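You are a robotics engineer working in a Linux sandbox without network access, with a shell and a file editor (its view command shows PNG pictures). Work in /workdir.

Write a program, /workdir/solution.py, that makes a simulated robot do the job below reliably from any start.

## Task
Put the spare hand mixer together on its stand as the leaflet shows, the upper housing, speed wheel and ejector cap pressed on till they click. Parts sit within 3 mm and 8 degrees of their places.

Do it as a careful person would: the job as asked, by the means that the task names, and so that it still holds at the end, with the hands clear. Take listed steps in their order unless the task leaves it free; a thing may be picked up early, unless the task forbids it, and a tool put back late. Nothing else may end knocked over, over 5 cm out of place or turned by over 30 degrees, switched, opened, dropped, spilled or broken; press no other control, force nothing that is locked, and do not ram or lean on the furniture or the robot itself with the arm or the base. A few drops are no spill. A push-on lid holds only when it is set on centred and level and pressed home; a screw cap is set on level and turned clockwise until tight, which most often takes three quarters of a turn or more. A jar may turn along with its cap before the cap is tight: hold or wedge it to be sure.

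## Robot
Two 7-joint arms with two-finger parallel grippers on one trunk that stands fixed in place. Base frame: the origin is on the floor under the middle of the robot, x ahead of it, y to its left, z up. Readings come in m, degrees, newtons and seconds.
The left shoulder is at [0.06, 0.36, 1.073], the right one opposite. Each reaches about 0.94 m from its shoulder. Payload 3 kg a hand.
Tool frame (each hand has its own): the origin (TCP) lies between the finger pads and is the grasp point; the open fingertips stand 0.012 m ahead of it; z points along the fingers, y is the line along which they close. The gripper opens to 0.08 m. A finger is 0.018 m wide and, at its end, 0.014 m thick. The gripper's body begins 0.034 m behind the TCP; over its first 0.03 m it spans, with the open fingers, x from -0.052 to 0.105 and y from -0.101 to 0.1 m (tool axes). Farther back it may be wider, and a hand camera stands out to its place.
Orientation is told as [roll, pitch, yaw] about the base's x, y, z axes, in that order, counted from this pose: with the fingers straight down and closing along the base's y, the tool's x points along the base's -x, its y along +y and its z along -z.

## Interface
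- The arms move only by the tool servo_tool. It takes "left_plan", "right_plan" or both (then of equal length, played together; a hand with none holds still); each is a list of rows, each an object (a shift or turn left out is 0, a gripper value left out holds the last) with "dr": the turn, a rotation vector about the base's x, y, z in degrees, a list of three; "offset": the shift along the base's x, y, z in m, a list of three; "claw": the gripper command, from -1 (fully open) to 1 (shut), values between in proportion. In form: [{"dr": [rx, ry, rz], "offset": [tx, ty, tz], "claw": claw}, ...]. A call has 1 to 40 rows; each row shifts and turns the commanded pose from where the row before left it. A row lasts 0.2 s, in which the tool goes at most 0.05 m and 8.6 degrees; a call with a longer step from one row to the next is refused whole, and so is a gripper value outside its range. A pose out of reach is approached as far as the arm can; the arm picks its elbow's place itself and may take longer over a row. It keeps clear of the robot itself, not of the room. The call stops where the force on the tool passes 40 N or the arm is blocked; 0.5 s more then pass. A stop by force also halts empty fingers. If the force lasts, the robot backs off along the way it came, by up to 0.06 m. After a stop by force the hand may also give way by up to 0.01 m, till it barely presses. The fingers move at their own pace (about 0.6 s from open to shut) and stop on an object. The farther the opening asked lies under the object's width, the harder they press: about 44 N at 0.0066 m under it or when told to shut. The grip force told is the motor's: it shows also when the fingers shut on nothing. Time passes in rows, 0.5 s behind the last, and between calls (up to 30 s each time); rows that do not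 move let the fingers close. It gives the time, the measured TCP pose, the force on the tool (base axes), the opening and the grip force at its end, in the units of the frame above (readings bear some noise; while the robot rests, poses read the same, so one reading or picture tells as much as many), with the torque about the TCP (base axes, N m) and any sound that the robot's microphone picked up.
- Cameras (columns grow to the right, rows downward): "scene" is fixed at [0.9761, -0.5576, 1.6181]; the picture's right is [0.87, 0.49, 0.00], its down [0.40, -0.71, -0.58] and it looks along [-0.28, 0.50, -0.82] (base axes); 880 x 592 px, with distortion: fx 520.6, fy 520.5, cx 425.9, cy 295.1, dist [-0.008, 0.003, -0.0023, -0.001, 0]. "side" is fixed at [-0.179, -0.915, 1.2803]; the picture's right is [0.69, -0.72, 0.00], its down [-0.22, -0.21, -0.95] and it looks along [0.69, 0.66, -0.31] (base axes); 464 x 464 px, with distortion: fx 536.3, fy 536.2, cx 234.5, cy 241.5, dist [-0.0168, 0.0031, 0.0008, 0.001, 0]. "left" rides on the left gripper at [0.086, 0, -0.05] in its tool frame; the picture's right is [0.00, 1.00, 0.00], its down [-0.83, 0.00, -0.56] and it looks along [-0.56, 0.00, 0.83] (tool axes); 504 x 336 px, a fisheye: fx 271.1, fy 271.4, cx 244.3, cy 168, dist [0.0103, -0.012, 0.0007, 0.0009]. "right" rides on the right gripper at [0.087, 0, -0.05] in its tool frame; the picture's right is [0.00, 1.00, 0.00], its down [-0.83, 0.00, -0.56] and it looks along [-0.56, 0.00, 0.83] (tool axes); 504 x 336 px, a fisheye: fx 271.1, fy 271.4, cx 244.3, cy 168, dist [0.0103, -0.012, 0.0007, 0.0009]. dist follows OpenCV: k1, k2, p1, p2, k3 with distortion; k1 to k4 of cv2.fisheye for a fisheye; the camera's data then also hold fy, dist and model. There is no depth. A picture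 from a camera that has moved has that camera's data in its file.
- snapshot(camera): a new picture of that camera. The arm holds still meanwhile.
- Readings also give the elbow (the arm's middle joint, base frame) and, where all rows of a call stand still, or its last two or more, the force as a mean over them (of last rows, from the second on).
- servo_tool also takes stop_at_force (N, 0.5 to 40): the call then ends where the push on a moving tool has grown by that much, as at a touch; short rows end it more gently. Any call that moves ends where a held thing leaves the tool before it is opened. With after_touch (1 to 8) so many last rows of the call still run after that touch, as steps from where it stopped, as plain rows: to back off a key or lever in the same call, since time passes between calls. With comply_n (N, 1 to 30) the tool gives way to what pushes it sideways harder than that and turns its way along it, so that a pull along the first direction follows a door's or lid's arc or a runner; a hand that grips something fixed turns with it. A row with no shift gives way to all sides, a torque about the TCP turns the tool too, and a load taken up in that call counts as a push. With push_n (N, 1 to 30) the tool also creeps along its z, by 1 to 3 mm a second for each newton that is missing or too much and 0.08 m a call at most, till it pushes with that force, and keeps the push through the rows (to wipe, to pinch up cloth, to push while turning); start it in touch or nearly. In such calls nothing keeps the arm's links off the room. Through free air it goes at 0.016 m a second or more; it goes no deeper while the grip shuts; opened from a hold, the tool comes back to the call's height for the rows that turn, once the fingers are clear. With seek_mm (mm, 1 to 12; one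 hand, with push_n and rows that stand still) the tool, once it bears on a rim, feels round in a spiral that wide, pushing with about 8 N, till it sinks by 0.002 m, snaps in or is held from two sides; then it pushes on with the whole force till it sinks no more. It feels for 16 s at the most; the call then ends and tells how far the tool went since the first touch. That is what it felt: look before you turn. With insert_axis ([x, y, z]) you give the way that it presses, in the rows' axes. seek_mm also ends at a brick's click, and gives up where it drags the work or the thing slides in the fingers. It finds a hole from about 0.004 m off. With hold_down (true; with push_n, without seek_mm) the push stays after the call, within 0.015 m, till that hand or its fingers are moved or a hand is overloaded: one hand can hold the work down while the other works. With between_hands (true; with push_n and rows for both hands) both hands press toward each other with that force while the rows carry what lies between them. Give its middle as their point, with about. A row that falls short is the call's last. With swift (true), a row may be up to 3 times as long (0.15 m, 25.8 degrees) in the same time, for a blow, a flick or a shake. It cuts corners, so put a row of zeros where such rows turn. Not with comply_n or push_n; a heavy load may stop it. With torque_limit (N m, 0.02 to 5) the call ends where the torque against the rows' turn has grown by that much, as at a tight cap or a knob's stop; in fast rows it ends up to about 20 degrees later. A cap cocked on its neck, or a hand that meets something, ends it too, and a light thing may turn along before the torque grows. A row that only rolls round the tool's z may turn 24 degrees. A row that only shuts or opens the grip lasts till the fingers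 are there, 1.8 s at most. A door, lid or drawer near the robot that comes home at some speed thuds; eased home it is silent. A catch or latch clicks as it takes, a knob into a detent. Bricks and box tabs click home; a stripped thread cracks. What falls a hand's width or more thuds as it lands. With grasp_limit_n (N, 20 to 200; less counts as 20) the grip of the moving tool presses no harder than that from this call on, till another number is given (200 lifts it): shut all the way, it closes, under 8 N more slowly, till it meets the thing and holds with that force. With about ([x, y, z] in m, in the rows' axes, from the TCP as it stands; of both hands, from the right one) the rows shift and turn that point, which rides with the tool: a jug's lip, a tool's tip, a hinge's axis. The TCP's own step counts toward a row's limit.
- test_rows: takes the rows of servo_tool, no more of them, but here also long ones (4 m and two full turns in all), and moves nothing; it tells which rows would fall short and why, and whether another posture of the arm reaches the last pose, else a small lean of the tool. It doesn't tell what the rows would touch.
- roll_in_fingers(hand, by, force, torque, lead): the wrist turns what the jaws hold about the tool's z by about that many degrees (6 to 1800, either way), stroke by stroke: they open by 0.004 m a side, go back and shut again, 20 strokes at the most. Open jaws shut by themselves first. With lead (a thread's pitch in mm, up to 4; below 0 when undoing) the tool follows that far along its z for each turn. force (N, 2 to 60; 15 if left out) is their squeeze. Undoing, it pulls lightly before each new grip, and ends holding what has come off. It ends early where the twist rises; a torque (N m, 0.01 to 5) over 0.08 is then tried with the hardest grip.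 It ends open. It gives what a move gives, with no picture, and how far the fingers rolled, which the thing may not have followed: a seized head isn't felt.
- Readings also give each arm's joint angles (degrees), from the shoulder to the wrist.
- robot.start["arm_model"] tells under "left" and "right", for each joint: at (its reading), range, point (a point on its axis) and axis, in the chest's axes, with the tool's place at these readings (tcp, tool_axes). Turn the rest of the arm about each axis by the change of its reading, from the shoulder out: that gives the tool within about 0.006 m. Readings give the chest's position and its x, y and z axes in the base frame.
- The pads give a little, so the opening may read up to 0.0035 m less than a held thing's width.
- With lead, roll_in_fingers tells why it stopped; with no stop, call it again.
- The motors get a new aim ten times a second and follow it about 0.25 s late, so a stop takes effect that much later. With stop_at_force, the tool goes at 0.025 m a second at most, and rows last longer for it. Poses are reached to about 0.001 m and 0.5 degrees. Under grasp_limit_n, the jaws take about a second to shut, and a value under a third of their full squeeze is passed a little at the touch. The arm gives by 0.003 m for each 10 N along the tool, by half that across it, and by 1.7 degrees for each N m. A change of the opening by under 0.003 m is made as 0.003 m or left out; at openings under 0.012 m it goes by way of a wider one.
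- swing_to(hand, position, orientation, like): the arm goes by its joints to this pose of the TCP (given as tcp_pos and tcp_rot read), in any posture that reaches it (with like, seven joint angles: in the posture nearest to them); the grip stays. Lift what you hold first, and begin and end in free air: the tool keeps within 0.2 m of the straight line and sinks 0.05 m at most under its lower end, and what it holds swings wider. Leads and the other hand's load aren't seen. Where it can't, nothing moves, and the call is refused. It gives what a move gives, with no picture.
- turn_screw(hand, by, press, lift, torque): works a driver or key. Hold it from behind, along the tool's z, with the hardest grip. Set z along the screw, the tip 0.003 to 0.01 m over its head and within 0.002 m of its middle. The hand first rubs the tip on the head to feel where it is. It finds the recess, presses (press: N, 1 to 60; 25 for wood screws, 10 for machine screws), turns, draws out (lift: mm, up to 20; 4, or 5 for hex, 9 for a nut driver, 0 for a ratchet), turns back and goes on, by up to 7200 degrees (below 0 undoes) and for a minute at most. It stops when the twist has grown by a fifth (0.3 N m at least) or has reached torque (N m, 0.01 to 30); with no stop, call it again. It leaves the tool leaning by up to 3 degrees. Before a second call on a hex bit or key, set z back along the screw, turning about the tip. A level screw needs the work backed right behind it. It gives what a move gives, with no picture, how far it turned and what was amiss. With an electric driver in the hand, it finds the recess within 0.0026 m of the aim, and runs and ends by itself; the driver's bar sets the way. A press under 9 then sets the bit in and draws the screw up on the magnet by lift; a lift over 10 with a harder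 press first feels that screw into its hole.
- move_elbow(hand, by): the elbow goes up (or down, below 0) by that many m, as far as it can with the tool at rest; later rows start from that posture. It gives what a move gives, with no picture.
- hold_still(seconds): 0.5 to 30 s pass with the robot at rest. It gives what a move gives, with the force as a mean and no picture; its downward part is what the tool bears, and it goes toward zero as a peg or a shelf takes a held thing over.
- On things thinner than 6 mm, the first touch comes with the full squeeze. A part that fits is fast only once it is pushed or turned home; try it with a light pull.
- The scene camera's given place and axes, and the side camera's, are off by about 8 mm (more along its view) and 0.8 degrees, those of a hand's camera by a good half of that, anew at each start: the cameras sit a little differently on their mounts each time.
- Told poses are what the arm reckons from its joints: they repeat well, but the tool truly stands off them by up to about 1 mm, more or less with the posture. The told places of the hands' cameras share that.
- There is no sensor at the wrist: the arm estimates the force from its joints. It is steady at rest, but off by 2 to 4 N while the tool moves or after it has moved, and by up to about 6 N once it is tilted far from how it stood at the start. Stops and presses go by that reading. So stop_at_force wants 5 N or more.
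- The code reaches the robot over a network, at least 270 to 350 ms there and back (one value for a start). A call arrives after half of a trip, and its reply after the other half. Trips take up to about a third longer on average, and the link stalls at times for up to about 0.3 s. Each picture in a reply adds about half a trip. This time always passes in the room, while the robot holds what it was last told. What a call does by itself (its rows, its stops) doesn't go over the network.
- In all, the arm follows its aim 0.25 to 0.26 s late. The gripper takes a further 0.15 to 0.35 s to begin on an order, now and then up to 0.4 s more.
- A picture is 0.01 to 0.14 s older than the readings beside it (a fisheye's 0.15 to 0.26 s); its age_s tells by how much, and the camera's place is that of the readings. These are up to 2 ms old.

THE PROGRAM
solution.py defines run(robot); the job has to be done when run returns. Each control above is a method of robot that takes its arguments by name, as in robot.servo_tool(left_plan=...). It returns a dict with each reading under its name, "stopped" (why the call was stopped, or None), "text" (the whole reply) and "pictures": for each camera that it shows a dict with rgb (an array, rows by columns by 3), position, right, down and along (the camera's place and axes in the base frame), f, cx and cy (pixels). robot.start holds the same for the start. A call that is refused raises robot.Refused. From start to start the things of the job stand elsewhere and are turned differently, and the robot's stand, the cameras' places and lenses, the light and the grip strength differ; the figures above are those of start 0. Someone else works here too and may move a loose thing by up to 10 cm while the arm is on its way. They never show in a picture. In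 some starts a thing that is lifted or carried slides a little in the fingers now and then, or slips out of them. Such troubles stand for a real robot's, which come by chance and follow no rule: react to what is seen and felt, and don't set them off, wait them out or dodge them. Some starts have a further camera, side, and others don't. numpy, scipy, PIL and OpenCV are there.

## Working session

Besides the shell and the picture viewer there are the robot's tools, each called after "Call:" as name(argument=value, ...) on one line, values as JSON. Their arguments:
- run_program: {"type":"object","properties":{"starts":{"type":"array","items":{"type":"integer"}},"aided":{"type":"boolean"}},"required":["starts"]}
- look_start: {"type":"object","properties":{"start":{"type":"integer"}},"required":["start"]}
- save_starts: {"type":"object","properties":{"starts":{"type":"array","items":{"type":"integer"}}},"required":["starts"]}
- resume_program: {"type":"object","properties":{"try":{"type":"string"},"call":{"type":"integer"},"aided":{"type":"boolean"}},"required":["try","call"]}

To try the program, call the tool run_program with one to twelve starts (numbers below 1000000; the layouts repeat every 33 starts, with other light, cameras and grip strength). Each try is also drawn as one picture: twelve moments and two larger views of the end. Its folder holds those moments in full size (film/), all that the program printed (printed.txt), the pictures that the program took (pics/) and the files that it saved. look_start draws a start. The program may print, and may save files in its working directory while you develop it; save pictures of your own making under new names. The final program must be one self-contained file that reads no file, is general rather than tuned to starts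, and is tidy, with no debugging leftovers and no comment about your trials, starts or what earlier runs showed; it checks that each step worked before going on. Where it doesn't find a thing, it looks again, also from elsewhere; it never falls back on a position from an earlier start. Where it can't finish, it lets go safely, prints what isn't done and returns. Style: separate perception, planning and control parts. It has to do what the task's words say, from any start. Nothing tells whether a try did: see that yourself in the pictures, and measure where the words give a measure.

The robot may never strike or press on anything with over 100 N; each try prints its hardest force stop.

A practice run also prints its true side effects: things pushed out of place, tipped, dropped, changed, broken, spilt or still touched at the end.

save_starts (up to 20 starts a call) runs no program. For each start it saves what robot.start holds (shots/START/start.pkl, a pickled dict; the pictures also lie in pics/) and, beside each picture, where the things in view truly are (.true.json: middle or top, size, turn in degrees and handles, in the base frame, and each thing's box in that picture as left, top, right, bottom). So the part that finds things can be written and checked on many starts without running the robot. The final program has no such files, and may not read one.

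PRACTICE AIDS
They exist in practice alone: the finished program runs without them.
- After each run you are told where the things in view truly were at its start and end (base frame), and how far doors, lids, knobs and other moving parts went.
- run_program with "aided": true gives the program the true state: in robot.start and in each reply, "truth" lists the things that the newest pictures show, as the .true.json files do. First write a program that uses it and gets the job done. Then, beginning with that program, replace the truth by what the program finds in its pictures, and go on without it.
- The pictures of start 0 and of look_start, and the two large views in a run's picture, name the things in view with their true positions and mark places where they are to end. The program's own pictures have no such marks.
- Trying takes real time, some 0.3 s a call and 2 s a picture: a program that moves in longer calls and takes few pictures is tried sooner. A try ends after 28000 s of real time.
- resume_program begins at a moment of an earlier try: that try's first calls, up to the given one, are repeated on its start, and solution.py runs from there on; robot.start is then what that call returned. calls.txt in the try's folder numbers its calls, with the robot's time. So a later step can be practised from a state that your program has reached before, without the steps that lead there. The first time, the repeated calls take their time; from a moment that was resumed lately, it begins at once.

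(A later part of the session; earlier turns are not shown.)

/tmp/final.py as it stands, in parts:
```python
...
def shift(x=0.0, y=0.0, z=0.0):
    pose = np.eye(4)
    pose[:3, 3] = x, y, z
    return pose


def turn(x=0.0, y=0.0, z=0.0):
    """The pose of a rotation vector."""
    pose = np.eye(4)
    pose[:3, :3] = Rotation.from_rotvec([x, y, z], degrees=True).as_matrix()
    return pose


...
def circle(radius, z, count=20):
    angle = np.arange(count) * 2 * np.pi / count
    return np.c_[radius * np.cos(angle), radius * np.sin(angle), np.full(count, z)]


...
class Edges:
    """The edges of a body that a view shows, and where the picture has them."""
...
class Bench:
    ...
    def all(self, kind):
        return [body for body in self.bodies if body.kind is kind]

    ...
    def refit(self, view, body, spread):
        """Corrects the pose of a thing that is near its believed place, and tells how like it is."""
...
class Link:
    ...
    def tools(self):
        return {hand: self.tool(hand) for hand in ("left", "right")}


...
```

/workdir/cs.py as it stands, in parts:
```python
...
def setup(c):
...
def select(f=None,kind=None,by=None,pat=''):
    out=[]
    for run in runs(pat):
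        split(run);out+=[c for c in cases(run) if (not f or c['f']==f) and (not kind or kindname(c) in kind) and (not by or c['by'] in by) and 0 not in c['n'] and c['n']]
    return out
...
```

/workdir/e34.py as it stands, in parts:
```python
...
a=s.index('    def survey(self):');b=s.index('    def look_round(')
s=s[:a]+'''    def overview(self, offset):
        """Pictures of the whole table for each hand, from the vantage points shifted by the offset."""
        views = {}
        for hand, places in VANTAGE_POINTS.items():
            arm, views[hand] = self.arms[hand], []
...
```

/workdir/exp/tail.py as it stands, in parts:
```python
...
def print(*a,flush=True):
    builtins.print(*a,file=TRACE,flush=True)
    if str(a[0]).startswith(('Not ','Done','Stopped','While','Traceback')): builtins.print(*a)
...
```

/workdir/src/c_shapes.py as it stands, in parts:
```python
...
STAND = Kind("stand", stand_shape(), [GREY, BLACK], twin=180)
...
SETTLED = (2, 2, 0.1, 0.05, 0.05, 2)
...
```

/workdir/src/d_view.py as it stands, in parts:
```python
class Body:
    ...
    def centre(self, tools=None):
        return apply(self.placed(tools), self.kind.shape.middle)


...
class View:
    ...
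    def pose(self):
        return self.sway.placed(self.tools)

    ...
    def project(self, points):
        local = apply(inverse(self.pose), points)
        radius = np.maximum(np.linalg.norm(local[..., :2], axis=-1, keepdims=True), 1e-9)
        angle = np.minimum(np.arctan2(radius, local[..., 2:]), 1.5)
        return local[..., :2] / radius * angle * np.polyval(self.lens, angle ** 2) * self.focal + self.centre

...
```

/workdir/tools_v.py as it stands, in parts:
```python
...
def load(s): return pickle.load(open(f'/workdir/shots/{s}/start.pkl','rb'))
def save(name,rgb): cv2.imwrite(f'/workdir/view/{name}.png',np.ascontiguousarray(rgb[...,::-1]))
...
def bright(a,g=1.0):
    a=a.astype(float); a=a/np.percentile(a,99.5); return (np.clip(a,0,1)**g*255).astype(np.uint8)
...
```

View /workdir/view/a.png

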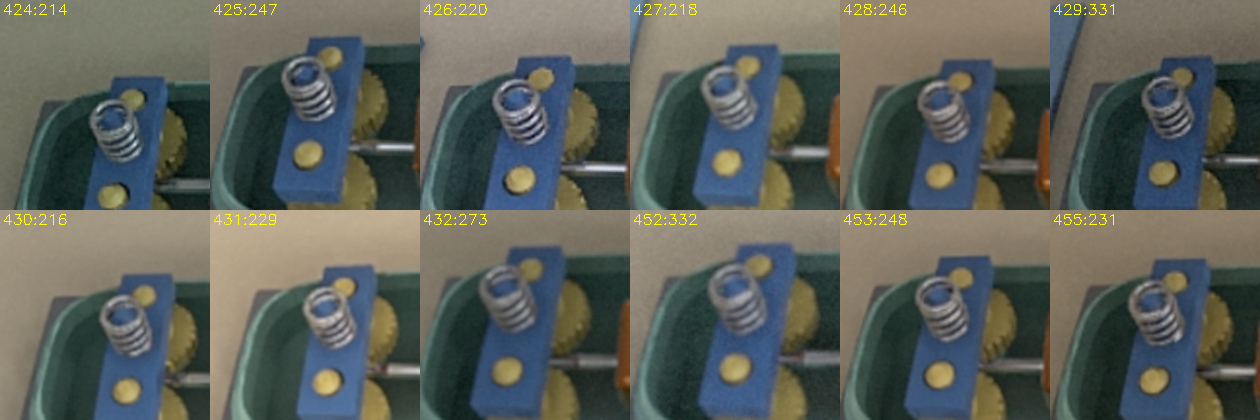

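View /workdir/start0/pics/000_scene.png

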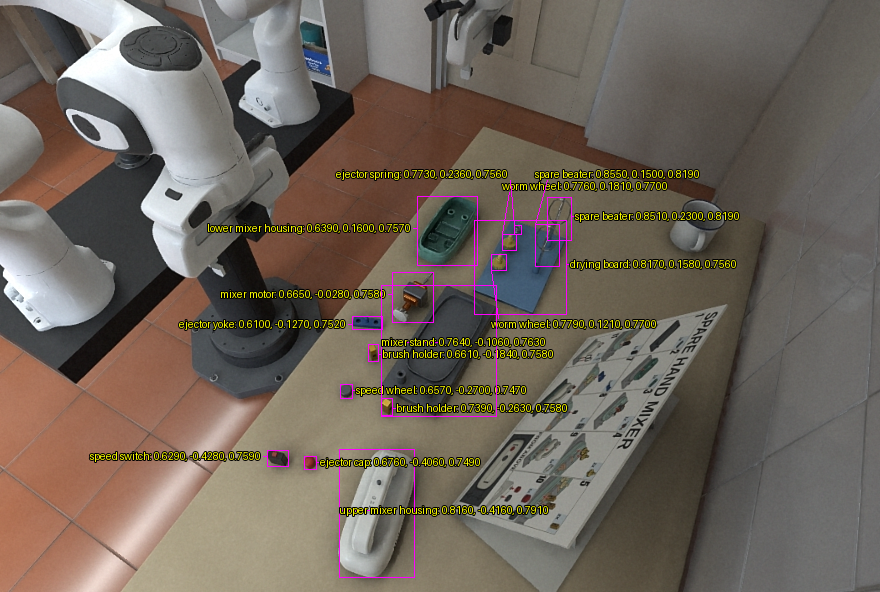

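```bash
cd /workdir && grep -a -h -B3 "confirm beater" runs/02[5-8]_*/trace.txt runs/030_*/trace.txt | grep -a "down\|confirm beater" | sed 's/  */ /g' | cut -c1-130 | awk '/down/{d=$0} /confirm beater/{if(d!="")print d " || " $0; d=""}' | sed 's/\[[0-9]*\] //g; s/confirm beater//; s/down//' | head -70
```

```text
 [0. 0.] 0.94 [ 0. 0.3 0.9 0.3 -0.1 0.1] [-4.0, -0.8, 4.8] ||  0.56 [ 0.7 0.4 -1. 0.3 0.1 0.9] err[-0.1 -1.5 -1.3] yaw-3 lean0/0
 [0. 0.] 0.51 [-0.1 0.7 0.5 -0.4 0.2 -0.1] [-5.0, -0.2, 3.9] ||  0.64 [ 0.4 0. -0.7 0.1 0.9 -0.3] err[-0.2 -1.5 -0.9] yaw0 lean1/0
 [0. 0.] 0.85 [ 0.1 -0.2 0.8 -0.1 -0.1 -0.3] [3.9, -1.2, 2.5] ||  0.55 [-0.1 0.6 0.7 0.6 0.4 1.4] err[ 0.4 -1.1 0.5] yaw-2 lean1/0
 [0. 0.] 0.88 [ 0.7 -0.3 0.9 0.1 -0. -0.1] [1.2, -1.3, 1.4] ||  0.61 [ 0.3 0.8 0.9 0.1 0.9 -0.1] err[ 1.3 -1.9 0.6] yaw-0 lean1/0
 [0. 0.] -0.44 [-0.7 0.5 -0.4 0. -0.2 0.2] [-1.6, 2.6, 5.6] ||  0.43 [-0. -1.6 -0.1 -0.4 0.5 -0.5] err[ 0. -4.1 -0.4] yaw-4 lean1/3
 [0. 0.] 0.85 [-0.1 -0.1 0.8 -0.1 0.2 0.1] [-1.0, -0.4, 2.0] ||  0.64 [ 0.1 -0.2 -0.3 0.1 0.5 0. ] err[ 0.8 -1.3 -0.6] yaw0 lean1/0
 [0. 0.] 0.45 [ 0.1 -0.2 0.4 -0. 0.2 0.2] [1.5, -1.6, 10.0] ||  0.49 [-0.8 -1.6 0.4 -0.2 0.4 -0.7] err[-1.1 -2.9 0.2] yaw-3 lean0/3
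 [-0.5 -1.5] 0.69 [-0.4 -1.3 0.7 0.2 0.2 0.5] [1.9, -1.6, 8.3] ||  0.36 [-0.4 6.6 0.3 1.5 -0. -2. ] err[ 1.9 0.3 -0. ] yaw-2 lean2/3
 [0. 0.] 0.98 [ 0.2 0.1 1. 0.1 0.1 -0.2] [-1.3, 3.5, 4.3] ||  0.49 [ 0.2 -1.2 -0.6 0. 0.2 1.4] err[-1.1 -1.6 -0.9] yaw1 lean0/0
 [0. 0.] -1.89 [-0.4 -0.2 -1.9 -0.3 -0.2 -0.4] [-2.5, 3.1, 5.4] ||  0.47 [ 0.5 -2.3 -1.4 -0.4 0.2 -0.3] err[-1.7 1.2 -1.7] yaw10 lean0/3
 [0. 0.] 0.69 [-0.1 0.9 0.7 -0. -0.2 0.5] [-0.4, -1.4, 2.5] ||  0.49 [-1.5 -2.2 0.5 -0. 0.4 1.7] err[-0.2 -2.6 0.3] yaw2 lean0/2
 [0. 0.] 1.32 [-0.4 0.5 1.3 -0.1 -0. 0.5] [-1.7, -0.7, 1.9] ||  0.58 [ 1.1 -1.4 -0.7 0. 1.6 0.3] err[-0.5 -1.6 -0.9] yaw0 lean2/2
 [0. 0.] 0.59 [-0. -0.9 0.6 -0.2 0.2 0. ] [-5.2, -2.2, 3.9] ||  0.44 [-0.2 0.5 -1.8 0.1 1. -0.9] err[-1.6 0.4 -2.1] yaw-4 lean1/2
 [0. 0.] 0.25 [ 0.1 -0.3 0.2 -0.1 -0.4 0.5] [-3.5, -0.5, 2.6] ||  0.47 [ 1.3 -2.4 -1.8 0.2 0.3 3.2] err[-0.5 -0.2 -2.1] yaw3 lean0/3
 [0. 0.] 0.12 [-0.1 0.6 0.1 -0.3 0.1 -0.2] [-2.0, 0.7, 2.2] ||  0.36 [ 0.1 -0.3 0.4 0.2 -0.4 0.4] err[ 2.7 -0.9 0.2] yaw-2 lean0/3
 [0. 0.] 1.60 [-0.5 -0.5 1.6 -0.2 -0.1 -0.1] [-0.4, 0.1, 2.6] ||  0.60 [ 0.1 0.4 0.2 0.1 -0.6 -0.1] err[ 1.6 -1.5 0. ] yaw-0 lean1/2
 [-2. -2.5] 12.59 [-1.9 -1. 12.6 -0.4 -0.3 0.5] [1.0, 1.1, 1.7] ||  0.54 [ 1.3 -1.4 -0.1 -0.2 -1.1 -0.3] err[-1.1 -2.2 -0.5] yaw1 lean1/2
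 [-1.5 -0.5] 0.83 [-1.5 -1.2 0.8 0.1 0.3 -0.3] [-0.9, -0.8, 3.3] ||  0.44 [ 0.5 0.4 -1.8 0.5 1. 0. ] err[-1.1 -0. -2.1] yaw-2 lean1/2
 [0. 0.] 0.00 [-0.1 -0.1 0. 0.2 0.1 0.1] [2.5, -1.5, 2.9] ||  0.45 [ 1.2 2.2 -2.3 0.4 -0.1 -1.2] err[ 0.6 0.7 -2.5] yaw-3 lean0/2
 [0. 0.] 1.66 [-0.1 0.2 1.7 -0. -0.1 -0.3] [2.0, -0.5, 3.2] ||  0.58 [ 0.8 1.1 -0.6 -0.1 0.9 0.2] err[ 2.2 -2. -0.8] yaw0 lean1/0
 [0. 0.] 1.08 [-0.3 -1.5 1.1 0. 0.1 0. ] [1.0, -3.8, 8.1] ||  0.48 [ 0.8 -0.4 -1.5 0.3 0.8 0.5] err[-1.2 -0.1 -1.8] yaw-3 lean1/2
 [0. 0.] 0.19 [-0.3 0.6 0.2 -0.2 -0.2 -0.4] [0.0, -2.3, 7.4] ||  0.55 [-0.1 -0.8 -0.6 -0.2 0.6 -0.3] err[-1. -0.9 -0.9] yaw2 lean1/0
 [-0.5 -0.5] -0.02 [-0.4 1.1 -0. 0.1 0. -0.3] [-2.0, 3.9, 2.9] ||  0.54 [-0.7 -1.3 -0. 0.1 1.1 1.4] err[-0.7 -4. -0.3] yaw-1 lean1/3
 [0. 0.] 0.46 [-0.7 0.3 0.5 -0.1 -0.2 0.3] [-1.6, 1.3, 4.6] ||  0.63 [ 0.2 -0.8 -0.9 -0.1 -0.6 0.3] err[ 0. -1.8 -1.2] yaw0 lean1/2
 [0. 0.] 0.11 [ 0.2 -0.1 0.1 0.3 -0.1 0.2] [-1.0, 1.5, 5.8] ||  0.60 [ 1. 0.1 -1.4 0. 0.7 1.3] err[-0.7 -2.1 -1.7] yaw0 lean1/0
 [-1. 2.] -0.05 [-0.2 2.5 -0.1 -0.2 0.2 -0. ] [1.1, 2.3, 0.7] ||  0.61 [ 0.3 0.4 -1.1 0.1 -0.2 -1. ] err[-0.6 -2.4 -1.4] yaw-2 lean0/2
 [-1. -1.] 0.75 [-0.3 -1.3 0.8 0.1 0.2 0. ] [-1.0, -0.1, 8.5] ||  0.40 [ 0.5 1.8 -0.2 -0.1 -0.3 -0.2] err[-0.6 1.6 -0.4] yaw-5 lean0/3
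 [0. 0.] 1.43 [ 0.3 0.1 1.4 0. -0.2 0.4] [-1.7, 0.8, 7.8] ||  0.35 [-0.9 -3. 1.7 -0.3 -0.5 1.1] err[0.9 1.4 1.5] yaw1 lean1/3
 [-1. -2.5] 2.05 [-0.6 -3.1 2. 0.2 -0. -0.1] [0.7, -1.0, 3.9] ||  0.58 [ 1. -2.1 -2.2 -0.3 1.5 0.9] err[-1. -0.7 -2.5] yaw1 lean2/3
 [0. 0.] 0.84 [ 0.1 -0.7 0.8 0.2 -0.1 0.1] [1.0, -2.5, 4.8] ||  0.49 [-0.9 -4.3 1.5 -0.9 0.1 1. ] err[-0.6 -1. 1.3] yaw1 lean1/2
 [0. 0.] -0.15 [ 0.4 0.4 -0.1 0.1 0. 0.2] [-1.9, -2.3, 3.1] ||  0.55 [ 0.4 -0.9 0.1 0.2 0.4 0.3] err[-0.5 -1.4 -0.2] yaw0 lean0/0
 [0. 0.] -0.09 [ 0.4 0.5 -0.1 0.1 0.1 0.2] [-2.1, 0.5, -1.0] ||  0.59 [-0.6 -0.3 -0.1 0.2 -1. 0.1] err[ 0.1 -0.6 -0.4] yaw-0 lean1/2
 [-1. 0.5] 12.56 [-1. -0.4 12.6 0.1 0.2 0.5] [4.4, -1.5, -0.5] ||  0.48 [-0.2 -0.3 0.4 0.2 -1. 1.5] err[-0.1 -0.2 0.1] yaw-3 lean1/2
 [-2. -4.] 11.90 [-1.7 -5.2 11.9 -0.1 -0.5 -0.1] [5.4, -0.9, -0.1] ||  0.46 [ 0.8 -3.2 -1.4 -0.6 -0.3 -0.3] err[ 0.1 2. -1.7] yaw4 lean1/3
 [-1.5 0.5] 0.01 [-1.1 1. 0. 0.1 -0. -0.4] [-4.9, -0.2, -3.0] ||  0.49 [ 0.7 2.2 -1.1 0. -0. -0.6] err[ 0.5 0.7 -1.4] yaw-4 lean0/3
 [0. 0.] 0.83 [-0.1 0. 0.8 -0.1 0.1 -0.3] [-4.1, 0.1, -2.4] ||  0.64 [ 0.5 0.3 -0.8 -0.2 0.8 -0.2] err[-0.1 -2.2 -1.1] yaw-0 lean1/0
 [0. 0.] 2.72 [ 0.4 0.2 2.7 0.1 0. -0.2] [-0.7, 3.3, 1.4] ||  0.55 [ 0.2 -1.5 -0.5 -0.2 0.4 1.7] err[-2. -1.1 -0.7] yaw1 lean0/0
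 [0. 0.] 0.51 [ 0.3 0.4 0.5 0. -0.1 -0. ] [-0.3, 3.5, 1.8] ||  0.63 [-0.3 -1.3 -0.5 -0.6 -0.7 0.1] err[-1.3 -1.3 -0.7] yaw0 lean1/2
 [-1. -1.] 0.63 [-1. -0.3 0.6 0.1 -0.5 -0.3] [-0.7, 1.5, 5.5] ||  0.39 [-0.7 -2.2 -1.5 -0.4 0.7 -0.1] err[ 0.8 -4.4 -1.8] yaw6 lean1/3
 [ 0.5 -1.5] 1.09 [ 0. -0.9 1.1 0.1 0.4 0. ] [-2.4, 0.8, 1.1] ||  0.53 [ 0.3 -0. -1.9 -0.2 1. -1.9] err[-0.3 -0.7 -2.2] yaw-2 lean1/1
 [-1. -1.] 1.81 [-0.2 -0.6 1.8 0. -0. 0.2] [1.2, 0.7, 4.1] ||  0.50 [ 0.9 -1.6 -0.6 -0.4 0.5 0.3] err[-1.2 -1.8 -0.8] yaw5 lean1/0
 [-1. -1.] -1.23 [-0.5 -0.3 -1.2 0.2 0.1 -0. ] [1.0, 0.4, 6.4] ||  0.51 [-0.8 -2.5 -0. -0.5 0.2 0.6] err[-1. 0.2 -0.2] yaw-6 lean1/0
 [-0.5 -3.5] 0.22 [-0.9 -2.6 0.2 0.1 0.1 -0.2] [-1.1, 1.4, 1.5] ||  0.38 [ 0.4 -1.7 -1.8 -0.2 0.3 0.9] err[ 1.2 0.5 -2.1] yaw-6 lean0/2
 [-1. 0.] 0.66 [-0.5 -0.9 0.7 0.1 -0. -0.4] [0.1, 0.3, 2.1] ||  0.62 [0.1 0.1 0.4 0.1 0.4 1.1] err[ 0.6 -1.2 0.1] yaw-0 lean0/0
 [-1. 1.5] -0.08 [-0.7 -0.4 -0.1 0.2 -0.2 -0.2] [-0.6, -2.0, 1.1] ||  0.52 [-0.7 -1.2 -1.1 0.2 -0.1 2.3] err[-1.2 0.9 -1.3] yaw-3 lean0/0
 [0. 0.] 1.20 [ 0.1 -0.3 1.2 -0.2 -0.1 -0. ] [-1.7, 1.0, 0.0] ||  0.37 [-0.1 -4.3 0.2 -0.9 -0.2 0.8] err[-0.9 1.3 -0.1] yaw1 lean1/3
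 [0. 0.] 5.22 [ 0.2 0.3 5.2 0. 0.1 -0.1] [-2.6, -3.0, -0.4] ||  0.42 [-0.3 -1.8 0.1 -0.8 1.1 -0.1] err[-0.3 -4.5 -0.2] yaw-4 lean1/3
 [0. 0.] 0.35 [-0.1 -0.5 0.3 0.2 -0.4 -0. ] [-2.0, -5.0, 3.9] ||  0.59 [ 0.9 0.1 -1.2 0.2 0.7 -0.2] err[-0.6 -2.1 -1.5] yaw-0 lean1/0
 [ 0.5 -1. ] 2.82 [-0.6 0.5 2.8 0.2 0.1 0.2] [3.6, 3.1, 6.9] ||  0.45 [ 0.6 -0. -0.3 -0.1 0.6 -0.6] err[ 0.8 -0.6 -0.6] yaw1 lean1/0
 [0. 0.] 0.76 [-0.5 -0. 0.8 -0.4 0.2 0.3] [0.9, 0.0, 12.1] ||  0.44 [ 0.3 -4.8 0. -0.6 -1. 2.1] err[-1.3 -1.2 -0.3] yaw-9 lean1/3
 [0. 0.] 0.08 [0.6 0. 0.1 0.2 0. 0. ] [0.1, 1.3, 4.9] ||  0.62 [ 0.4 -1.7 -1. -0.2 -0.3 0.1] err[-1.7 -0.4 -1.3] yaw0 lean0/0
 [0. 0.] 0.00 [ 0.3 0.3 -0. 0.1 -0.1 0.1] [-0.5, 2.4, 3.2] ||  0.56 [-1.2 -1. 1.6 -0.9 -0. 0.1] err[-2.1 -1.1 1.3] yaw2 lean1/2
 [0. 0.] 0.78 [ 0.2 0.4 0.8 -0. 0.2 0.1] [-1.0, 0.9, 6.3] ||  0.63 [ 0.2 -0.1 -0.9 0.2 0.5 2. ] err[ 0.4 -1.3 -1.2] yaw-0 lean1/0
 [-1. -1.] 1.16 [-0.3 -0.4 1.2 0.1 0.2 0.3] [-0.1, 0.1, 1.7] ||  0.49 [ 0.5 1.8 -0.1 0.1 0.2 -0.6] err[ 0.4 -1.2 -0.4] yaw-4 lean0/2
 [0. 0.] -0.94 [-0.2 0.1 -0.9 -0.3 -0.1 -0.2] [-2.8, -1.4, 4.6] ||  0.47 [ 0.5 -2.1 -1.5 -0.5 1.6 0.5] err[ 0.3 0.1 -1.8] yaw7 lean2/3
 [0. 0.] 2.04 [-0. -0.1 2. -0.3 0.2 -0. ] [-6.2, 0.2, 9.7] ||  0.55 [-0.1 1.5 -0.5 0.8 0.4 0.5] err[ 1.3 -0.8 -0.8] yaw-3 lean1/0
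 [-1.5 -3. ] 1.14 [-1. -3.1 1.1 -0. -0. -0.3] [-3.8, 0.7, 4.5] ||  0.53 [ 0.2 0.1 -1.6 0.2 2. -0.6] err[ 0.6 0.1 -1.9] yaw0 lean2/3
 [0. 0.] -0.01 [ 0.1 0.9 -0. -0. -0.1 0.4] [-1.2, 0.5, 2.2] ||  0.67 [ 0.5 -1.2 -1.2 0.1 0.6 1. ] err[-1.1 -1.3 -1.4] yaw1 lean1/0
 [ 0. -1.] -1.11 [-0.4 -0.5 -1.1 0.3 0.3 0.3] [1.7, 1.1, -1.1] ||  0.53 [-0.1 0.8 -1.7 0.4 1.4 0.4] err[ 1.4 -1. -2. ] yaw-4 lean2/0
```

```bash
cd /workdir && cat exp/tail.py exp/cases.py; cat src/e_fit.py; sed -n 1,110p src/a_geometry.py
```

```text
# ---- development only ----
import pickle,builtins
TRACE=open('trace.txt','w')
def print(*a,flush=True):
    builtins.print(*a,file=TRACE,flush=True)
    if str(a[0]).startswith(('Not ','Done','Stopped','While','Traceback')): builtins.print(*a)
np.set_printoptions(suppress=True,precision=1,linewidth=220,legacy='1.25')
KIND={'mixer stand':STAND,'drying board':BOARD,'lower mixer housing':LOWER,'upper mixer housing':UPPER,'mixer motor':MOTOR,'worm wheel':WHEEL,'brush holder':BRUSH,'speed switch':SWITCH,'ejector yoke':YOKE,'ejector spring':SPRING,'ejector cap':CAP,'speed wheel':DIAL,'spare beater':BEATER}
class Spy:
    now=None
    def __init__(s,robot):
        s.robot=robot;s.start=robot.start;s.Refused=robot.Refused;s.n=0;s.truth={};s.last=robot.start;s.f=open('log.pkl','wb');s.note('start',{},robot.start);Spy.now=s
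    def note(s,name,k,r):
        pickle.dump((name,k,dict(r)),s.f);s.f.flush()
        new={}
        for t in r.get('truth') or []: new.setdefault(t['name'],[]).append(t)
        s.truth.update(new)
        if 'left_tcp_pos' in r: s.last=r
        if name!='start':
            t=r['text']
            if r.get('stopped') and 'as was asked' not in r['stopped']: print(f'    [{s.n}] STOP',r['stopped'][:160])
            for l in t.split('\n'):
                if l.startswith('heard') or 'out of reach' in l or 'short' in l: print(f'    [{s.n}]',l[:160])
    job=None;plan=None
    def drop(s,k):
        if not OPT.get('drop') or not s.job: return
        if s.plan is None:
            s.rng=np.random.default_rng(int(abs(s.start['left_tcp_pos'][0])*1e5)+OPT.get('seed',0));s.calls={}
            s.plan={i:(0 if s.rng.random()<.2 else 1+(i>11)*int(s.rng.random()<.4)*4,s.rng.random()) for i in range(14) if (i in OPT['drop'] if isinstance(OPT['drop'],list) else s.rng.random()<OPT['drop'])}
        left=s.job.steps_left()
        for h,a in s.job.arms.items():
            rows=k.get(h+'_plan')
            if rows and a.load and left and len(k)==1 and any(any(r.get('offset',[0])) for r in rows):
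                i=STEPS.index(left[0]);c=s.calls[i]=s.calls.get(i,-1)+1
                if i in s.plan and c>=s.plan[i][0]:
                    moving=[j for j,r in enumerate(rows) if any(r.get('offset',[0]))];j=moving[int(OPT.get('row',s.plan.pop(i)[1])*len(moving))]
                    rows=[dict(r) for r in rows[:min(j+3,40)]];rows[j]['claw']=1-min(80,a.opening+7)/40;k[h+'_plan']=rows
                    print('    TEST DROP',a.load.kind.name,'call',c,'row',j,'of',len(moving));return True
    def __getattr__(s,name):
        def call(**k):
            fake=s.drop(k) if name=='servo_tool' else None
            r=getattr(s.robot,name)(**k);s.n+=1
            if fake: r=dict(r);r['stopped']='(test) the held thing left the tool'
            s.note(name,k,r);return r
        return call
def trace(*a):
    out=[];spy=Spy.now
    for x in a:
        if isinstance(x,Body):
            L=Link.__new__(Link);L.reading=spy.last;T=L.tools;c=x.centre(T);P=x.placed(T)
            ts=[t for n,l in spy.truth.items() if KIND.get(n) is x.kind for t in l]
            if ts:
                t=min(ts,key=lambda t:np.linalg.norm(1000*np.array(t['centre'])-c))
                out.append(f"err{(c-1000*np.array(t['centre']))} yaw{wrap(heading(P)-t['yaw'],x.kind.period) if x.kind.period else 0:.0f} lean{lean(P):.0f}/{t.get('tilt')}")
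            else: out.append(f'at{c} yaw{heading(P):.0f} lean{lean(P):.0f}')
        elif isinstance(x,(float,np.floating)): out.append(f'{x:.2f}')
        elif isinstance(x,list) and x and isinstance(x[0],(float,np.floating)): out.append(str([round(float(v),2) for v in x]))
        else: out.append(str(x))
    print(f'[{spy.n}]',*out,flush=True)
_run=run
def restore(job,st):
    K={k.name:k for k in globals().values() if isinstance(k,Kind)}
    B=[Body(K[n],p) for n,p,*_ in st['bodies']]
    for b,(n,p,c,h,*x) in zip(B,st['bodies']): b.carrier=B[c] if isinstance(c,int) else c;b.height=h;b.strayed=bool(x and x[0])
    job.bench.bodies[:]=B;job.bench.level=st['level'];job.seated={STEPS[j]:B[i] for j,i in (st['seated'].items() if 'seated' in st else enumerate(st['done']))}
    job.bench.missing=[Body(K[n],p) for n,p in st.get('missing',[])]
    for a,d in zip(job.arms.values(),st['arms']):
        a.camera.told,a.camera.pose,a.camera.table_tint=d['told'],d['pose'],d['tint'];a.load=None if d['load'] is None else B[d['load']];a.grasp=d['grasp'] and Grasp(*d['grasp'])
def run(robot):
    import os,re
    m=re.search(r'start(\d+)',os.getcwd());OPT.update(OPT.get('plans',{}).get(int(m[1]) if m else getattr(robot,'number',None),{}))
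    if OPT.get('only'): OPT['skip']=[i for i in range(14) if i not in OPT['only']]
    Job.PATIENCE=OPT.get('patience',Job.PATIENCE)
    if OPT.get('skip'):
        Job.steps_left=lambda job:[s for i,s in enumerate(STEPS) if s not in job.seated and i not in OPT['skip']]
    spy=Spy(robot);init=Job.__init__
    def hook(job,*a): init(job,*a);spy.job=job
    Job.__init__=hook
    if OPT.get('resume'):
        st=pickle.load(open(f'/workdir/states/{OPT["resume"]}.pkl','rb'));spy.start=st['start'];spy.last=st['reading']
        def survey(job): restore(job,st);job.link.reading=st['reading']
        Job.survey=survey
    if OPT.get('high'):
        feel=Arm.feel
        def f(arm,goal,pace=2.0,expected=np.inf):
            h={BEATER:15,SPRING:10,YOKE:6}.get(arm.load.kind,0) if arm.load and expected==np.inf else 0
            return feel(arm,shift(z=h)@goal,pace,expected)+h
        Arm.feel=f
    if OPT.get('drop'):
        OPT.setdefault('skip',[]);asm=Job.assemble;sv=Job.survey
        Job.steps_left=lambda job:[s for i,s in enumerate(STEPS) if s not in job.seated and i not in OPT['skip']]
        def assemble(job):
            while True:
                try: return asm(job)
                except Failure as f:
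                    i=STEPS.index(job.steps_left()[0]);print('Not solved:',i,f)
                    if i in(0,9,12,13) or any(a.load for a in job.arms.values()): raise
                    OPT['skip']+=[i]+[8]*(i==7);job.bench.missing.clear();Job.survey=lambda job:None
        Job.assemble=assemble
    if OPT.get('shove'):
        fe=Job.fetch;done=set()
        def fetch(job,step):
            for p in job.bench.loose(step.kind):
                if p.strayed and lean(p.pose)>20 and step not in done:
                    done.add(step);job.shove(p,job.strategy(step));job.bench.lose(p);raise Setback('test shove')
            return fe(job,step)
        Job.fetch=fetch
    if OPT.get('until'):
        adv=Job.advance
        def advance(job,step):
            if STEPS.index(step)>=OPT['until']: raise Failure('test ends')
            adv(job,step)
        Job.advance=advance
    try: _run(spy)
    except Exception:
        import traceback;print(traceback.format_exc())
def hook_cases(out):
    def state(bench):
        B=[b for b in bench.bodies if b.kind.name!='hand']
        return B,dict(level=bench.level,bodies=[(b.kind.name,b.pose,B.index(b.carrier) if b.carrier in B else b.carrier,b.height,b.strayed) if b.carrier in B or not hasattr(b.carrier,'pose') else (b.kind.name,b.placed(),None,None,False) for b in B],missing=[(b.kind.name,b.pose) for b in bench.missing])
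    look=Arm.look
    def looked(arm):
        v=look(arm);v.n=Spy.now.n;return v
    Arm.look=looked
    def wrap_(name):
        f=getattr(Bench,name)
        def g(bench,views,*a,**k):
            B,st=state(bench);V=views if isinstance(views,list) else [views]
            A=[('body',B.index(x)) if isinstance(x,Body) and x in B else ('loose',x.kind.name,x.pose) if isinstance(x,Body) else ('kind',x.name) if isinstance(x,Kind) else ('val',x) for x in a]
            pickle.dump(dict(f=name,n=[getattr(v,'n',0) for v in V],cams=[(v.camera.told,v.camera.pose,v.camera.table_tint) for v in V],st=st,args=A,by=__import__('sys')._getframe(1).f_code.co_name),out);out.flush()
            return f(bench,views,*a,**k)
        setattr(Bench,name,g)
    for name in ('refind','refit','refit_held','retrieve','traces','discover'): wrap_(name)


class Edges:
    """The edges of a body that a view shows, and where the picture has them."""

    def __init__(self, view, body, others=(), most=3000):
        self.view, self.body = view, body
        pose, shape = body.placed(view.tools), body.kind.shape
        facing = shape.edges_seen_from(apply(inverse(pose), view.eye))
        points, tangents, weights, outward = (values[::len(values) // most + 1] for values in facing)
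        keep = ~shape.hides(apply(inverse(pose), view.eye), points)
        whole = weights[keep].sum()
        keep &= view.shows(view.project(apply(pose, points)))
        for blocker in (*others, *view.fingers):
            if blocker is not body:
                back = inverse(blocker.placed(view.tools))
                keep[keep] = ~blocker.kind.shape.hides(apply(back, view.eye), apply(back @ pose, points[keep]))
        self.points, self.in_sight = points[keep], weights[keep].sum() / (whole + 1e-9)
        world = apply(pose, self.points)
        self.pixels = view.project(world)
        run = view.project(world + 0.5 * tangents[keep] @ pose[:3, :3].T) - self.pixels
        self.weights = weights[keep] * np.minimum(1, np.linalg.norm(run, axis=1) * shape.spacing / 1.5)
        self.along = unit(run)
        self.across = self.along[:, ::-1] * [1, -1]
        out = view.project(world + 0.5 * outward[keep] @ pose[:3, :3].T) - self.pixels
        self.inward = -self.across * np.sign(np.sum(out * self.across, axis=1, keepdims=True))
        self.found, self.trust = np.zeros(len(world)), np.zeros(len(world))

    def mean(self, values):
        return np.tensordot(self.weights.astype(np.float32), values, 1) / (self.weights.sum() + 1e-3)

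    def strengths(self, offsets):
        """How sharply the colour changes across each edge point, at these offsets in pixels."""
        ends = np.r_[offsets - 0.25, offsets[-1] + 0.25]
        line = self.pixels[:, None] + ends[None, :, None] * self.across[:, None]
        profile = sum(sample(self.view.light, line + k * self.along[:, None]) for k in (-1.2, 0, 1.2)) / 3
        gain = 255 / GAMMA * (profile.mean(axis=1, keepdims=True) + 0.005) ** (1 / GAMMA - 1)
        return np.linalg.norm(np.diff(profile, axis=1) * gain, axis=2) * 2 / self.view.grain

    def match(self, reach):
        """Picks the likeliest picture edge within reach pixels of each point."""
        if len(self.points):
            offsets = np.arange(-np.ceil(reach) - 0.5, np.ceil(reach) + 0.75, 0.5)
            strength = self.strengths(offsets)
            before, middle, after = strength[:, :-2], strength[:, 1:-1], strength[:, 2:]
            crest = (middle >= before) & (middle > after)
            value = crest * middle ** 2 / (middle ** 2 + 25) * middle ** 0.25
            best = np.argmax(value * np.exp(-(offsets[1:-1] / reach) ** 2), axis=1)
            a, b, c, crest = (v[np.arange(len(best)), best] for v in (before, middle, after, crest))
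            self.found = offsets[1:-1][best] + 0.25 * crest * (a - c) / np.minimum(a - 2 * b + c, -1e-6)
            self.trust = crest * b ** 2 / (b ** 2 + 25)
        return self

    def assume(self, pixel_shift):
        self.found, self.trust = self.across @ pixel_shift, np.ones(len(self.points))
        return self

    def scores(self, reach, by_colour=True):
        """The evidence for the edges, and for the body's colour inside them, under each shift of the picture."""
        def windows(image, pixels, *layer):
            column, row = (np.round(pixels).astype(int) + MARGIN - reach).T
            return sliding_window_view(image, (2 * reach + 1,) * 2, axis=(-2, -1))[(*layer, row, column)]

        direction = np.round(np.arctan2(self.across[:, 1], self.across[:, 0]) / np.pi * 8).astype(int) % 8
        scores = self.mean(windows(self.view.ridges, self.pixels, direction))
        if by_colour:
            mask = np.pad(self.view.coloured(self.body.kind.colours), MARGIN)
            inside, outside = (self.mean(windows(mask, self.pixels + k * self.inward)) for k in (2, -2))
            scores = scores + 0.4 * inside - 0.2 * outside
        return scores

    def misses(self):
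        """The distances in pixels to the matched edges, the points, and the distances' slopes by them."""
        world = apply(self.body.placed(self.view.tools), self.points)
        moved = self.view.project(world + np.r_[np.zeros((1, 3)), 0.1 * np.eye(3)][:, None])
        offset = np.sum((moved - self.pixels) * self.across, axis=2)
        return offset[0] - self.found, world, (offset[1:] - offset[0]).T / 0.1

    def support(self):
        """The share of the edges that the picture confirms; many edges of one direction count for less."""
        self.match(2)
        weights = self.weights / np.sqrt(np.abs(self.across @ self.across.T) ** 16 @ self.weights + 1e-6)
        return float(weights @ (self.trust * np.exp(-(self.found / 1.2) ** 2)) / (weights.sum() + 1e-3))

    def likeness(self):
        """From 0 to 1: how well the picture shows this body here, by its edges and its colours."""
        colours, rim = self.body.kind.colours, self.inward.any(axis=1)
        if self.weights.sum() < 5 or not rim.any():
            return 0.0
        if STEEL in colours:
            return self.support()
        inside, outside = (sample(self.view.coloured(colours), (self.pixels + k * self.inward)[None])[0]
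                           for k in (2, -4))
        within = self.view.covered([self.body])
        beyond = rim & (sample(within, (self.pixels - 4 * self.inward)[None])[0] == 0)
        spill = outside[beyond].mean() if beyond.any() else 0.0
        return float(self.support() * min(1.0, self.mean(inside) / 0.6) * min(1.0, 1.3 - spill))


def pose_slopes(slopes, points, body, tools):
    """The slopes of picture distances by a shift and a turn of the body in its frame."""
    origin, axes = body.placed(tools)[:3, 3], body.frame(tools)[:3, :3]
    return np.c_[slopes @ axes, np.radians(np.cross(points - origin, slopes)) @ axes]


def solve(matched, unknowns, tolerance=100.0):
    """Moves the unknown bodies and cameras so that the edges come to lie where they were found."""
    slot = {unknown: slice(6 * i, 6 * i + 6) for i, unknown in enumerate(unknowns)}
    firmness = np.concatenate([unknown.spread ** -2 for unknown in unknowns])
    for _ in range(3):
        normal = np.diag(firmness)
        pull = firmness * np.concatenate([difference(u.prior, u.pose) for u in unknowns])
        for edges in matched:
            miss, world, slopes = edges.misses()
            jacobian = np.zeros((len(miss), len(pull)))
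            body, view = edges.body, edges.view
            for unknown, sign in ((body, 1), (body.carrier, 1), (view.camera, -1), (view.sway, -1)):
                if unknown in slot:
                    jacobian[:, slot[unknown]] = sign * pose_slopes(slopes, world, unknown, view.tools)
            weight = edges.weights * edges.trust / (1 + (miss / tolerance) ** 2) ** 2
            normal += jacobian.T @ (jacobian * weight[:, None])
            pull -= jacobian.T @ (weight * miss)
        step = np.linalg.solve(normal, pull)
        for unknown in unknowns:
            unknown.pose = nudged(unknown.pose, step[slot[unknown]])


def fit(sightings, unknowns, others=(), reaches=(4, 3, 2, 2)):
    """Matches and solves the (view, body) sightings in turn, each time within fewer pixels."""
    for reach in reaches:
        solve([Edges(view, body, others).match(reach) for view, body in sightings], unknowns, 0.35 * reach)


def peak(scores):
    """The shift at which a square of scores is highest, and that score."""
    row, column = np.unravel_index(np.argmax(scores), scores.shape)
    return np.array([column, row]) - len(scores) // 2, scores[row, column]
"""Assembles the spare hand mixer on its stand, in the order of the leaflet.

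Lengths are in mm and angles in degrees; poses are 4 x 4 matrices in the robot's base frame.
The file has five parts: geometry, part models, perception, planning and control.
"""
from functools import cached_property
from itertools import product
from operator import itemgetter
from typing import NamedTuple

import cv2
import numpy as np
from numpy.lib.stride_tricks import sliding_window_view
from scipy import ndimage
from scipy.spatial import KDTree
from scipy.spatial.transform import Rotation

# ======================================================================================
# Geometry
# ======================================================================================

UP = np.array([0.0, 0.0, 1.0])
FINGERS_DOWN = np.diag([-1.0, 1.0, -1.0, 1.0])
worth = itemgetter(0)


def shift(x=0.0, y=0.0, z=0.0):
    pose = np.eye(4)
    pose[:3, 3] = x, y, z
    return pose


def turn(x=0.0, y=0.0, z=0.0):
    """The pose of a rotation vector."""
    pose = np.eye(4)
    pose[:3, :3] = Rotation.from_rotvec([x, y, z], degrees=True).as_matrix()
    return pose


def pointing(x, y, z, yaw=0.0, tilt=0.0):
    """A tool pose: fingers down, tilted about their closing line so that the camera sinks, then turned."""
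    return shift(x, y, z) @ turn(z=yaw) @ turn(y=-tilt) @ FINGERS_DOWN


def inverse(pose):
    result = np.eye(4)
    result[:3, :3] = pose[:3, :3].T
    result[:3, 3] = -pose[:3, :3].T @ pose[:3, 3]
    return result


def apply(pose, points):
    return np.asarray(points, float) @ pose[:3, :3].T + pose[:3, 3]


def unit(vectors):
    vectors = np.asarray(vectors, float)
    return vectors / np.maximum(np.linalg.norm(vectors, axis=-1, keepdims=True), 1e-12)


def wrap(angle, period=360.0):
    return (angle + period / 2) % period - period / 2


def rotation_vector(matrix):
    return Rotation.from_matrix(matrix[:3, :3]).as_rotvec(degrees=True)


def heading(pose):
    return np.degrees(np.arctan2(pose[1, 0], pose[0, 0]))


def upright(pose, z):
    """The pose stood straight, at the height z."""
    return shift(*pose[:2, 3], z) @ turn(z=heading(pose))


def angle_between(a, b):
    return np.degrees(np.arccos(np.clip(unit(a) @ unit(b), -1, 1)))


def lean(pose):
    return angle_between(pose[:3, 2], UP)


def distance(a, b):
    return np.linalg.norm(a[:3, 3] - b[:3, 3])


def nudged(pose, step):
    """The pose shifted by step[:3] and turned about its origin by step[3:], in the parent's axes."""
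    result = turn(*step[3:]) @ pose
    result[:3, 3] = pose[:3, 3] + step[:3]
    return result


def difference(pose, reference):
    """The step that nudges the reference onto the pose."""
    return np.r_[pose[:3, 3] - reference[:3, 3], rotation_vector(pose[:3, :3] @ reference[:3, :3].T)]
```

```bash
cd /workdir && export OMP_NUM_THREADS=1 OPENBLAS_NUM_THREADS=1 && cat dev.py | head -30; cat > y1.py <<'E'
from cs import *
from PIL import Image
C=[]
for pat in ('025_','026_','027_','028_','030_'):
    for c in select('refit',['beater'],['confirm'],pat):
        bench,V,A=setup(c);v=V[0]
        if abs(v.tools['right'][2,2])<.3: C.append(c)
pickle.dump(C,open('/tmp/bc.pkl','wb'));print(len(C))
T=[]
for c in C[4:10]:
    bench,V,A=setup(c);v=V[0];im=bright(v.rgb,.8).copy()
    for b in (A[0],bench.all(STAND)[0]):
        for p in Edges(v,b,bench.bodies).pixels: im[int(round(p[1])),int(round(p[0]))]=(255,0,0)
    T.append(im[::-1,::-1])
Image.fromarray(np.vstack([np.hstack(T[i:i+3]) for i in (0,3)])).save('view/a.png')
E
python y1.py
```

```text
"""development helpers"""
import glob,types,sys,pickle,json,cv2,time,numpy as np
from tools_v import *
np.set_printoptions(suppress=True,precision=2,linewidth=200,legacy='1.25')
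def source(): return ''.join(open(f).read() for f in sorted(glob.glob('/workdir/src/*.py')))
open('/tmp/SRC.py','w').write(source())
exec(compile(source(),'/tmp/SRC.py','exec'),globals())
KIND={'mixer stand':STAND,'drying board':BOARD,'lower mixer housing':LOWER,'upper mixer housing':UPPER,'mixer motor':MOTOR,'worm wheel':WHEEL,'brush holder':BRUSH,'speed switch':SWITCH,'ejector yoke':YOKE,'ejector spring':SPRING,'ejector cap':CAP,'speed wheel':DIAL,'spare beater':BEATER,'leaflet':LEAFLET}
def tpose(t): return shift(t['centre'][0]*1000,t['centre'][1]*1000,t['foot_top_z'][0]*1000)@turn(z=t['yaw'])@shift(3*(t['name']=='mixer motor'))
def tb(t): b=Body(KIND[t['name']],tpose(t));b.tilt=t.get('tilt',0);return b
def tbs(T): return [tb(t) for t in T or [] if t['name'] in KIND]
def rd_pose(r,h):
    T=shift(*np.array(r[h+'_tcp_pos'])*1000);T[:3,:3]=Rotation.from_euler('xyz',r[h+'_tcp_rot'],degrees=True).as_matrix()@np.diag([-1,1,-1]);return T
def rd_tools(r): return {h:rd_pose(r,h) for h in('left','right')}
def start_view(s,h):
    S=load(s) if isinstance(s,int) else s;p=S['pictures'][h]
    if h in('scene','side'): return View(p,Camera(p),rd_tools(S))
    v=View(p,Camera(p,h,rd_pose(S,h)),rd_tools(S),80);v.learn_table();find_mount(v);return v
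def run_views(run,s):
    C={h:start_view(s,h).camera for h in('left','right','scene')};V=[]
    for p in pics(run):
        h=p['cam'];v=View(p,C[h],rd_tools(p['read']),p['read'].get(h+'_gripper_width',0)*1000);v.truth=tbs(p['truth']);v.tag=p.get('tag');V.append(v)
    return V
def overlay(v,bodies,k=3,others=(),pad=12,flip=True):
    im=up(bright(v.smooth,0.8),k).copy();allp=[]
    for b in bodies:
        e=Edges(v,b,list(others)+list(bodies)).match(2);allp.append(e.pixels)
        for p,f,t in zip(e.pixels,e.found,e.trust):
            c=(0,255,0) if abs(f)<0.7 and t>.3 else (255,0,0) if t>.3 else (0,0,255)
            cv2.circle(im,tuple(np.round(((p+.5)*k-.5)*4).astype(int)),3 if k<2.5 else 4,c,-1,cv2.LINE_AA,2)
59
```

View /workdir/view/a.png

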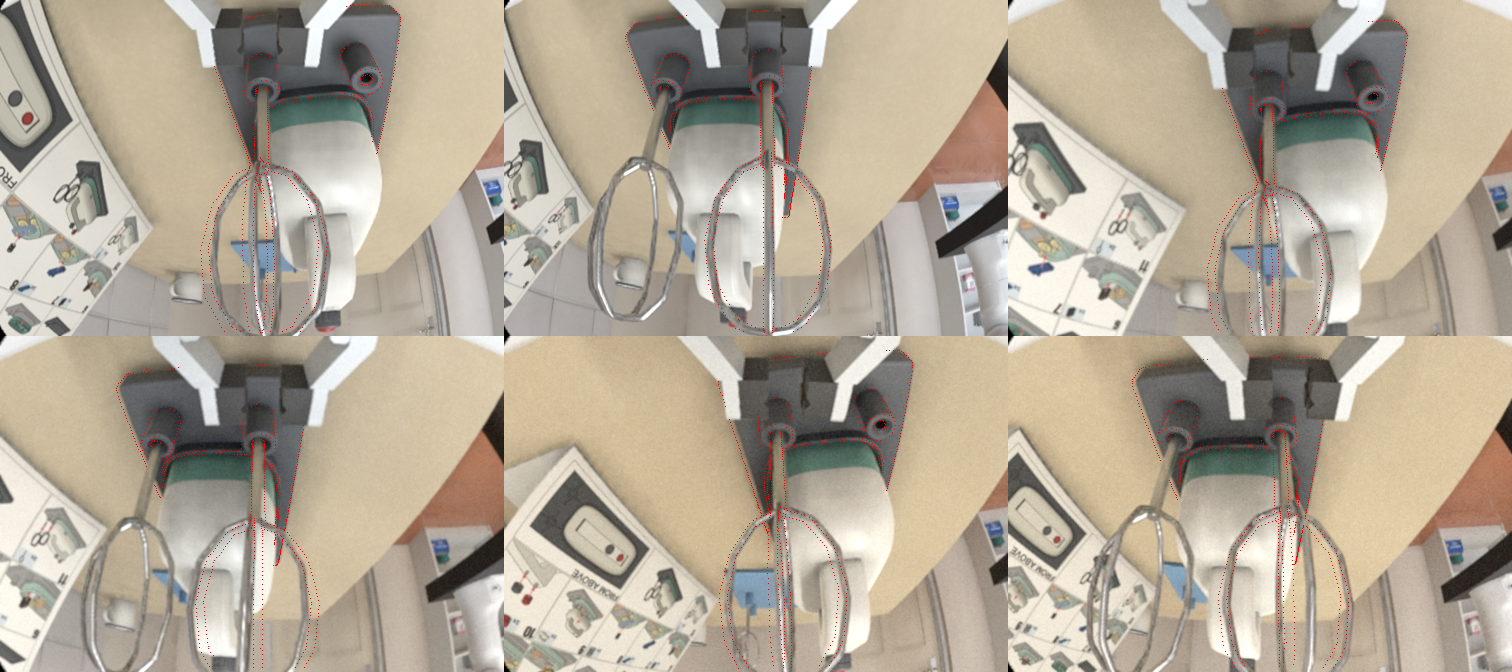

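```bash
cd /workdir && export OMP_NUM_THREADS=1 OPENBLAS_NUM_THREADS=1 && cat > y2.py <<'E'
from cs import *
from PIL import Image
C=pickle.load(open('/tmp/bc.pkl','rb'))
def prep(c):
    bench,V,A=setup(c);v=V[0];b=A[0];st=bench.all(STAND)[0]
    ts=[t for t in v.truth if t['name']=='spare beater'];t=min(ts,key=lambda t:np.linalg.norm(1000*np.array(t['centre'])-b.centre()))
    seat=shift(102,28*np.sign(b.pose[1,3]),20)
    return bench,v,b,st,t,seat
if __name__=='__main__':
    T=[]
    for c in C:
        bench,v,b,st,t,seat=prep(c)
        if t['tilt']==0 and v.grain<1.5 and len(T)<3:
            bench.refit(v,st,SETTLED);b.pose=seat@turn(z=t['yaw']+90)
            k=3;im=up(bright(v.rgb,.8),k).copy()
            for o in (b,st):
                for p in Edges(v,o,bench.bodies).pixels: cv2.circle(im,tuple(np.round((p+.5)*k-.5).astype(int)),1,(255,0,0),-1)
            x=int(v.project(b.centre()[None])[0,0]*k);T.append(im[:840,x-240:x+240])
    Image.fromarray(np.hstack(T)).save('view/a.png')
E
python y2.py
```

```text
(no output)
```

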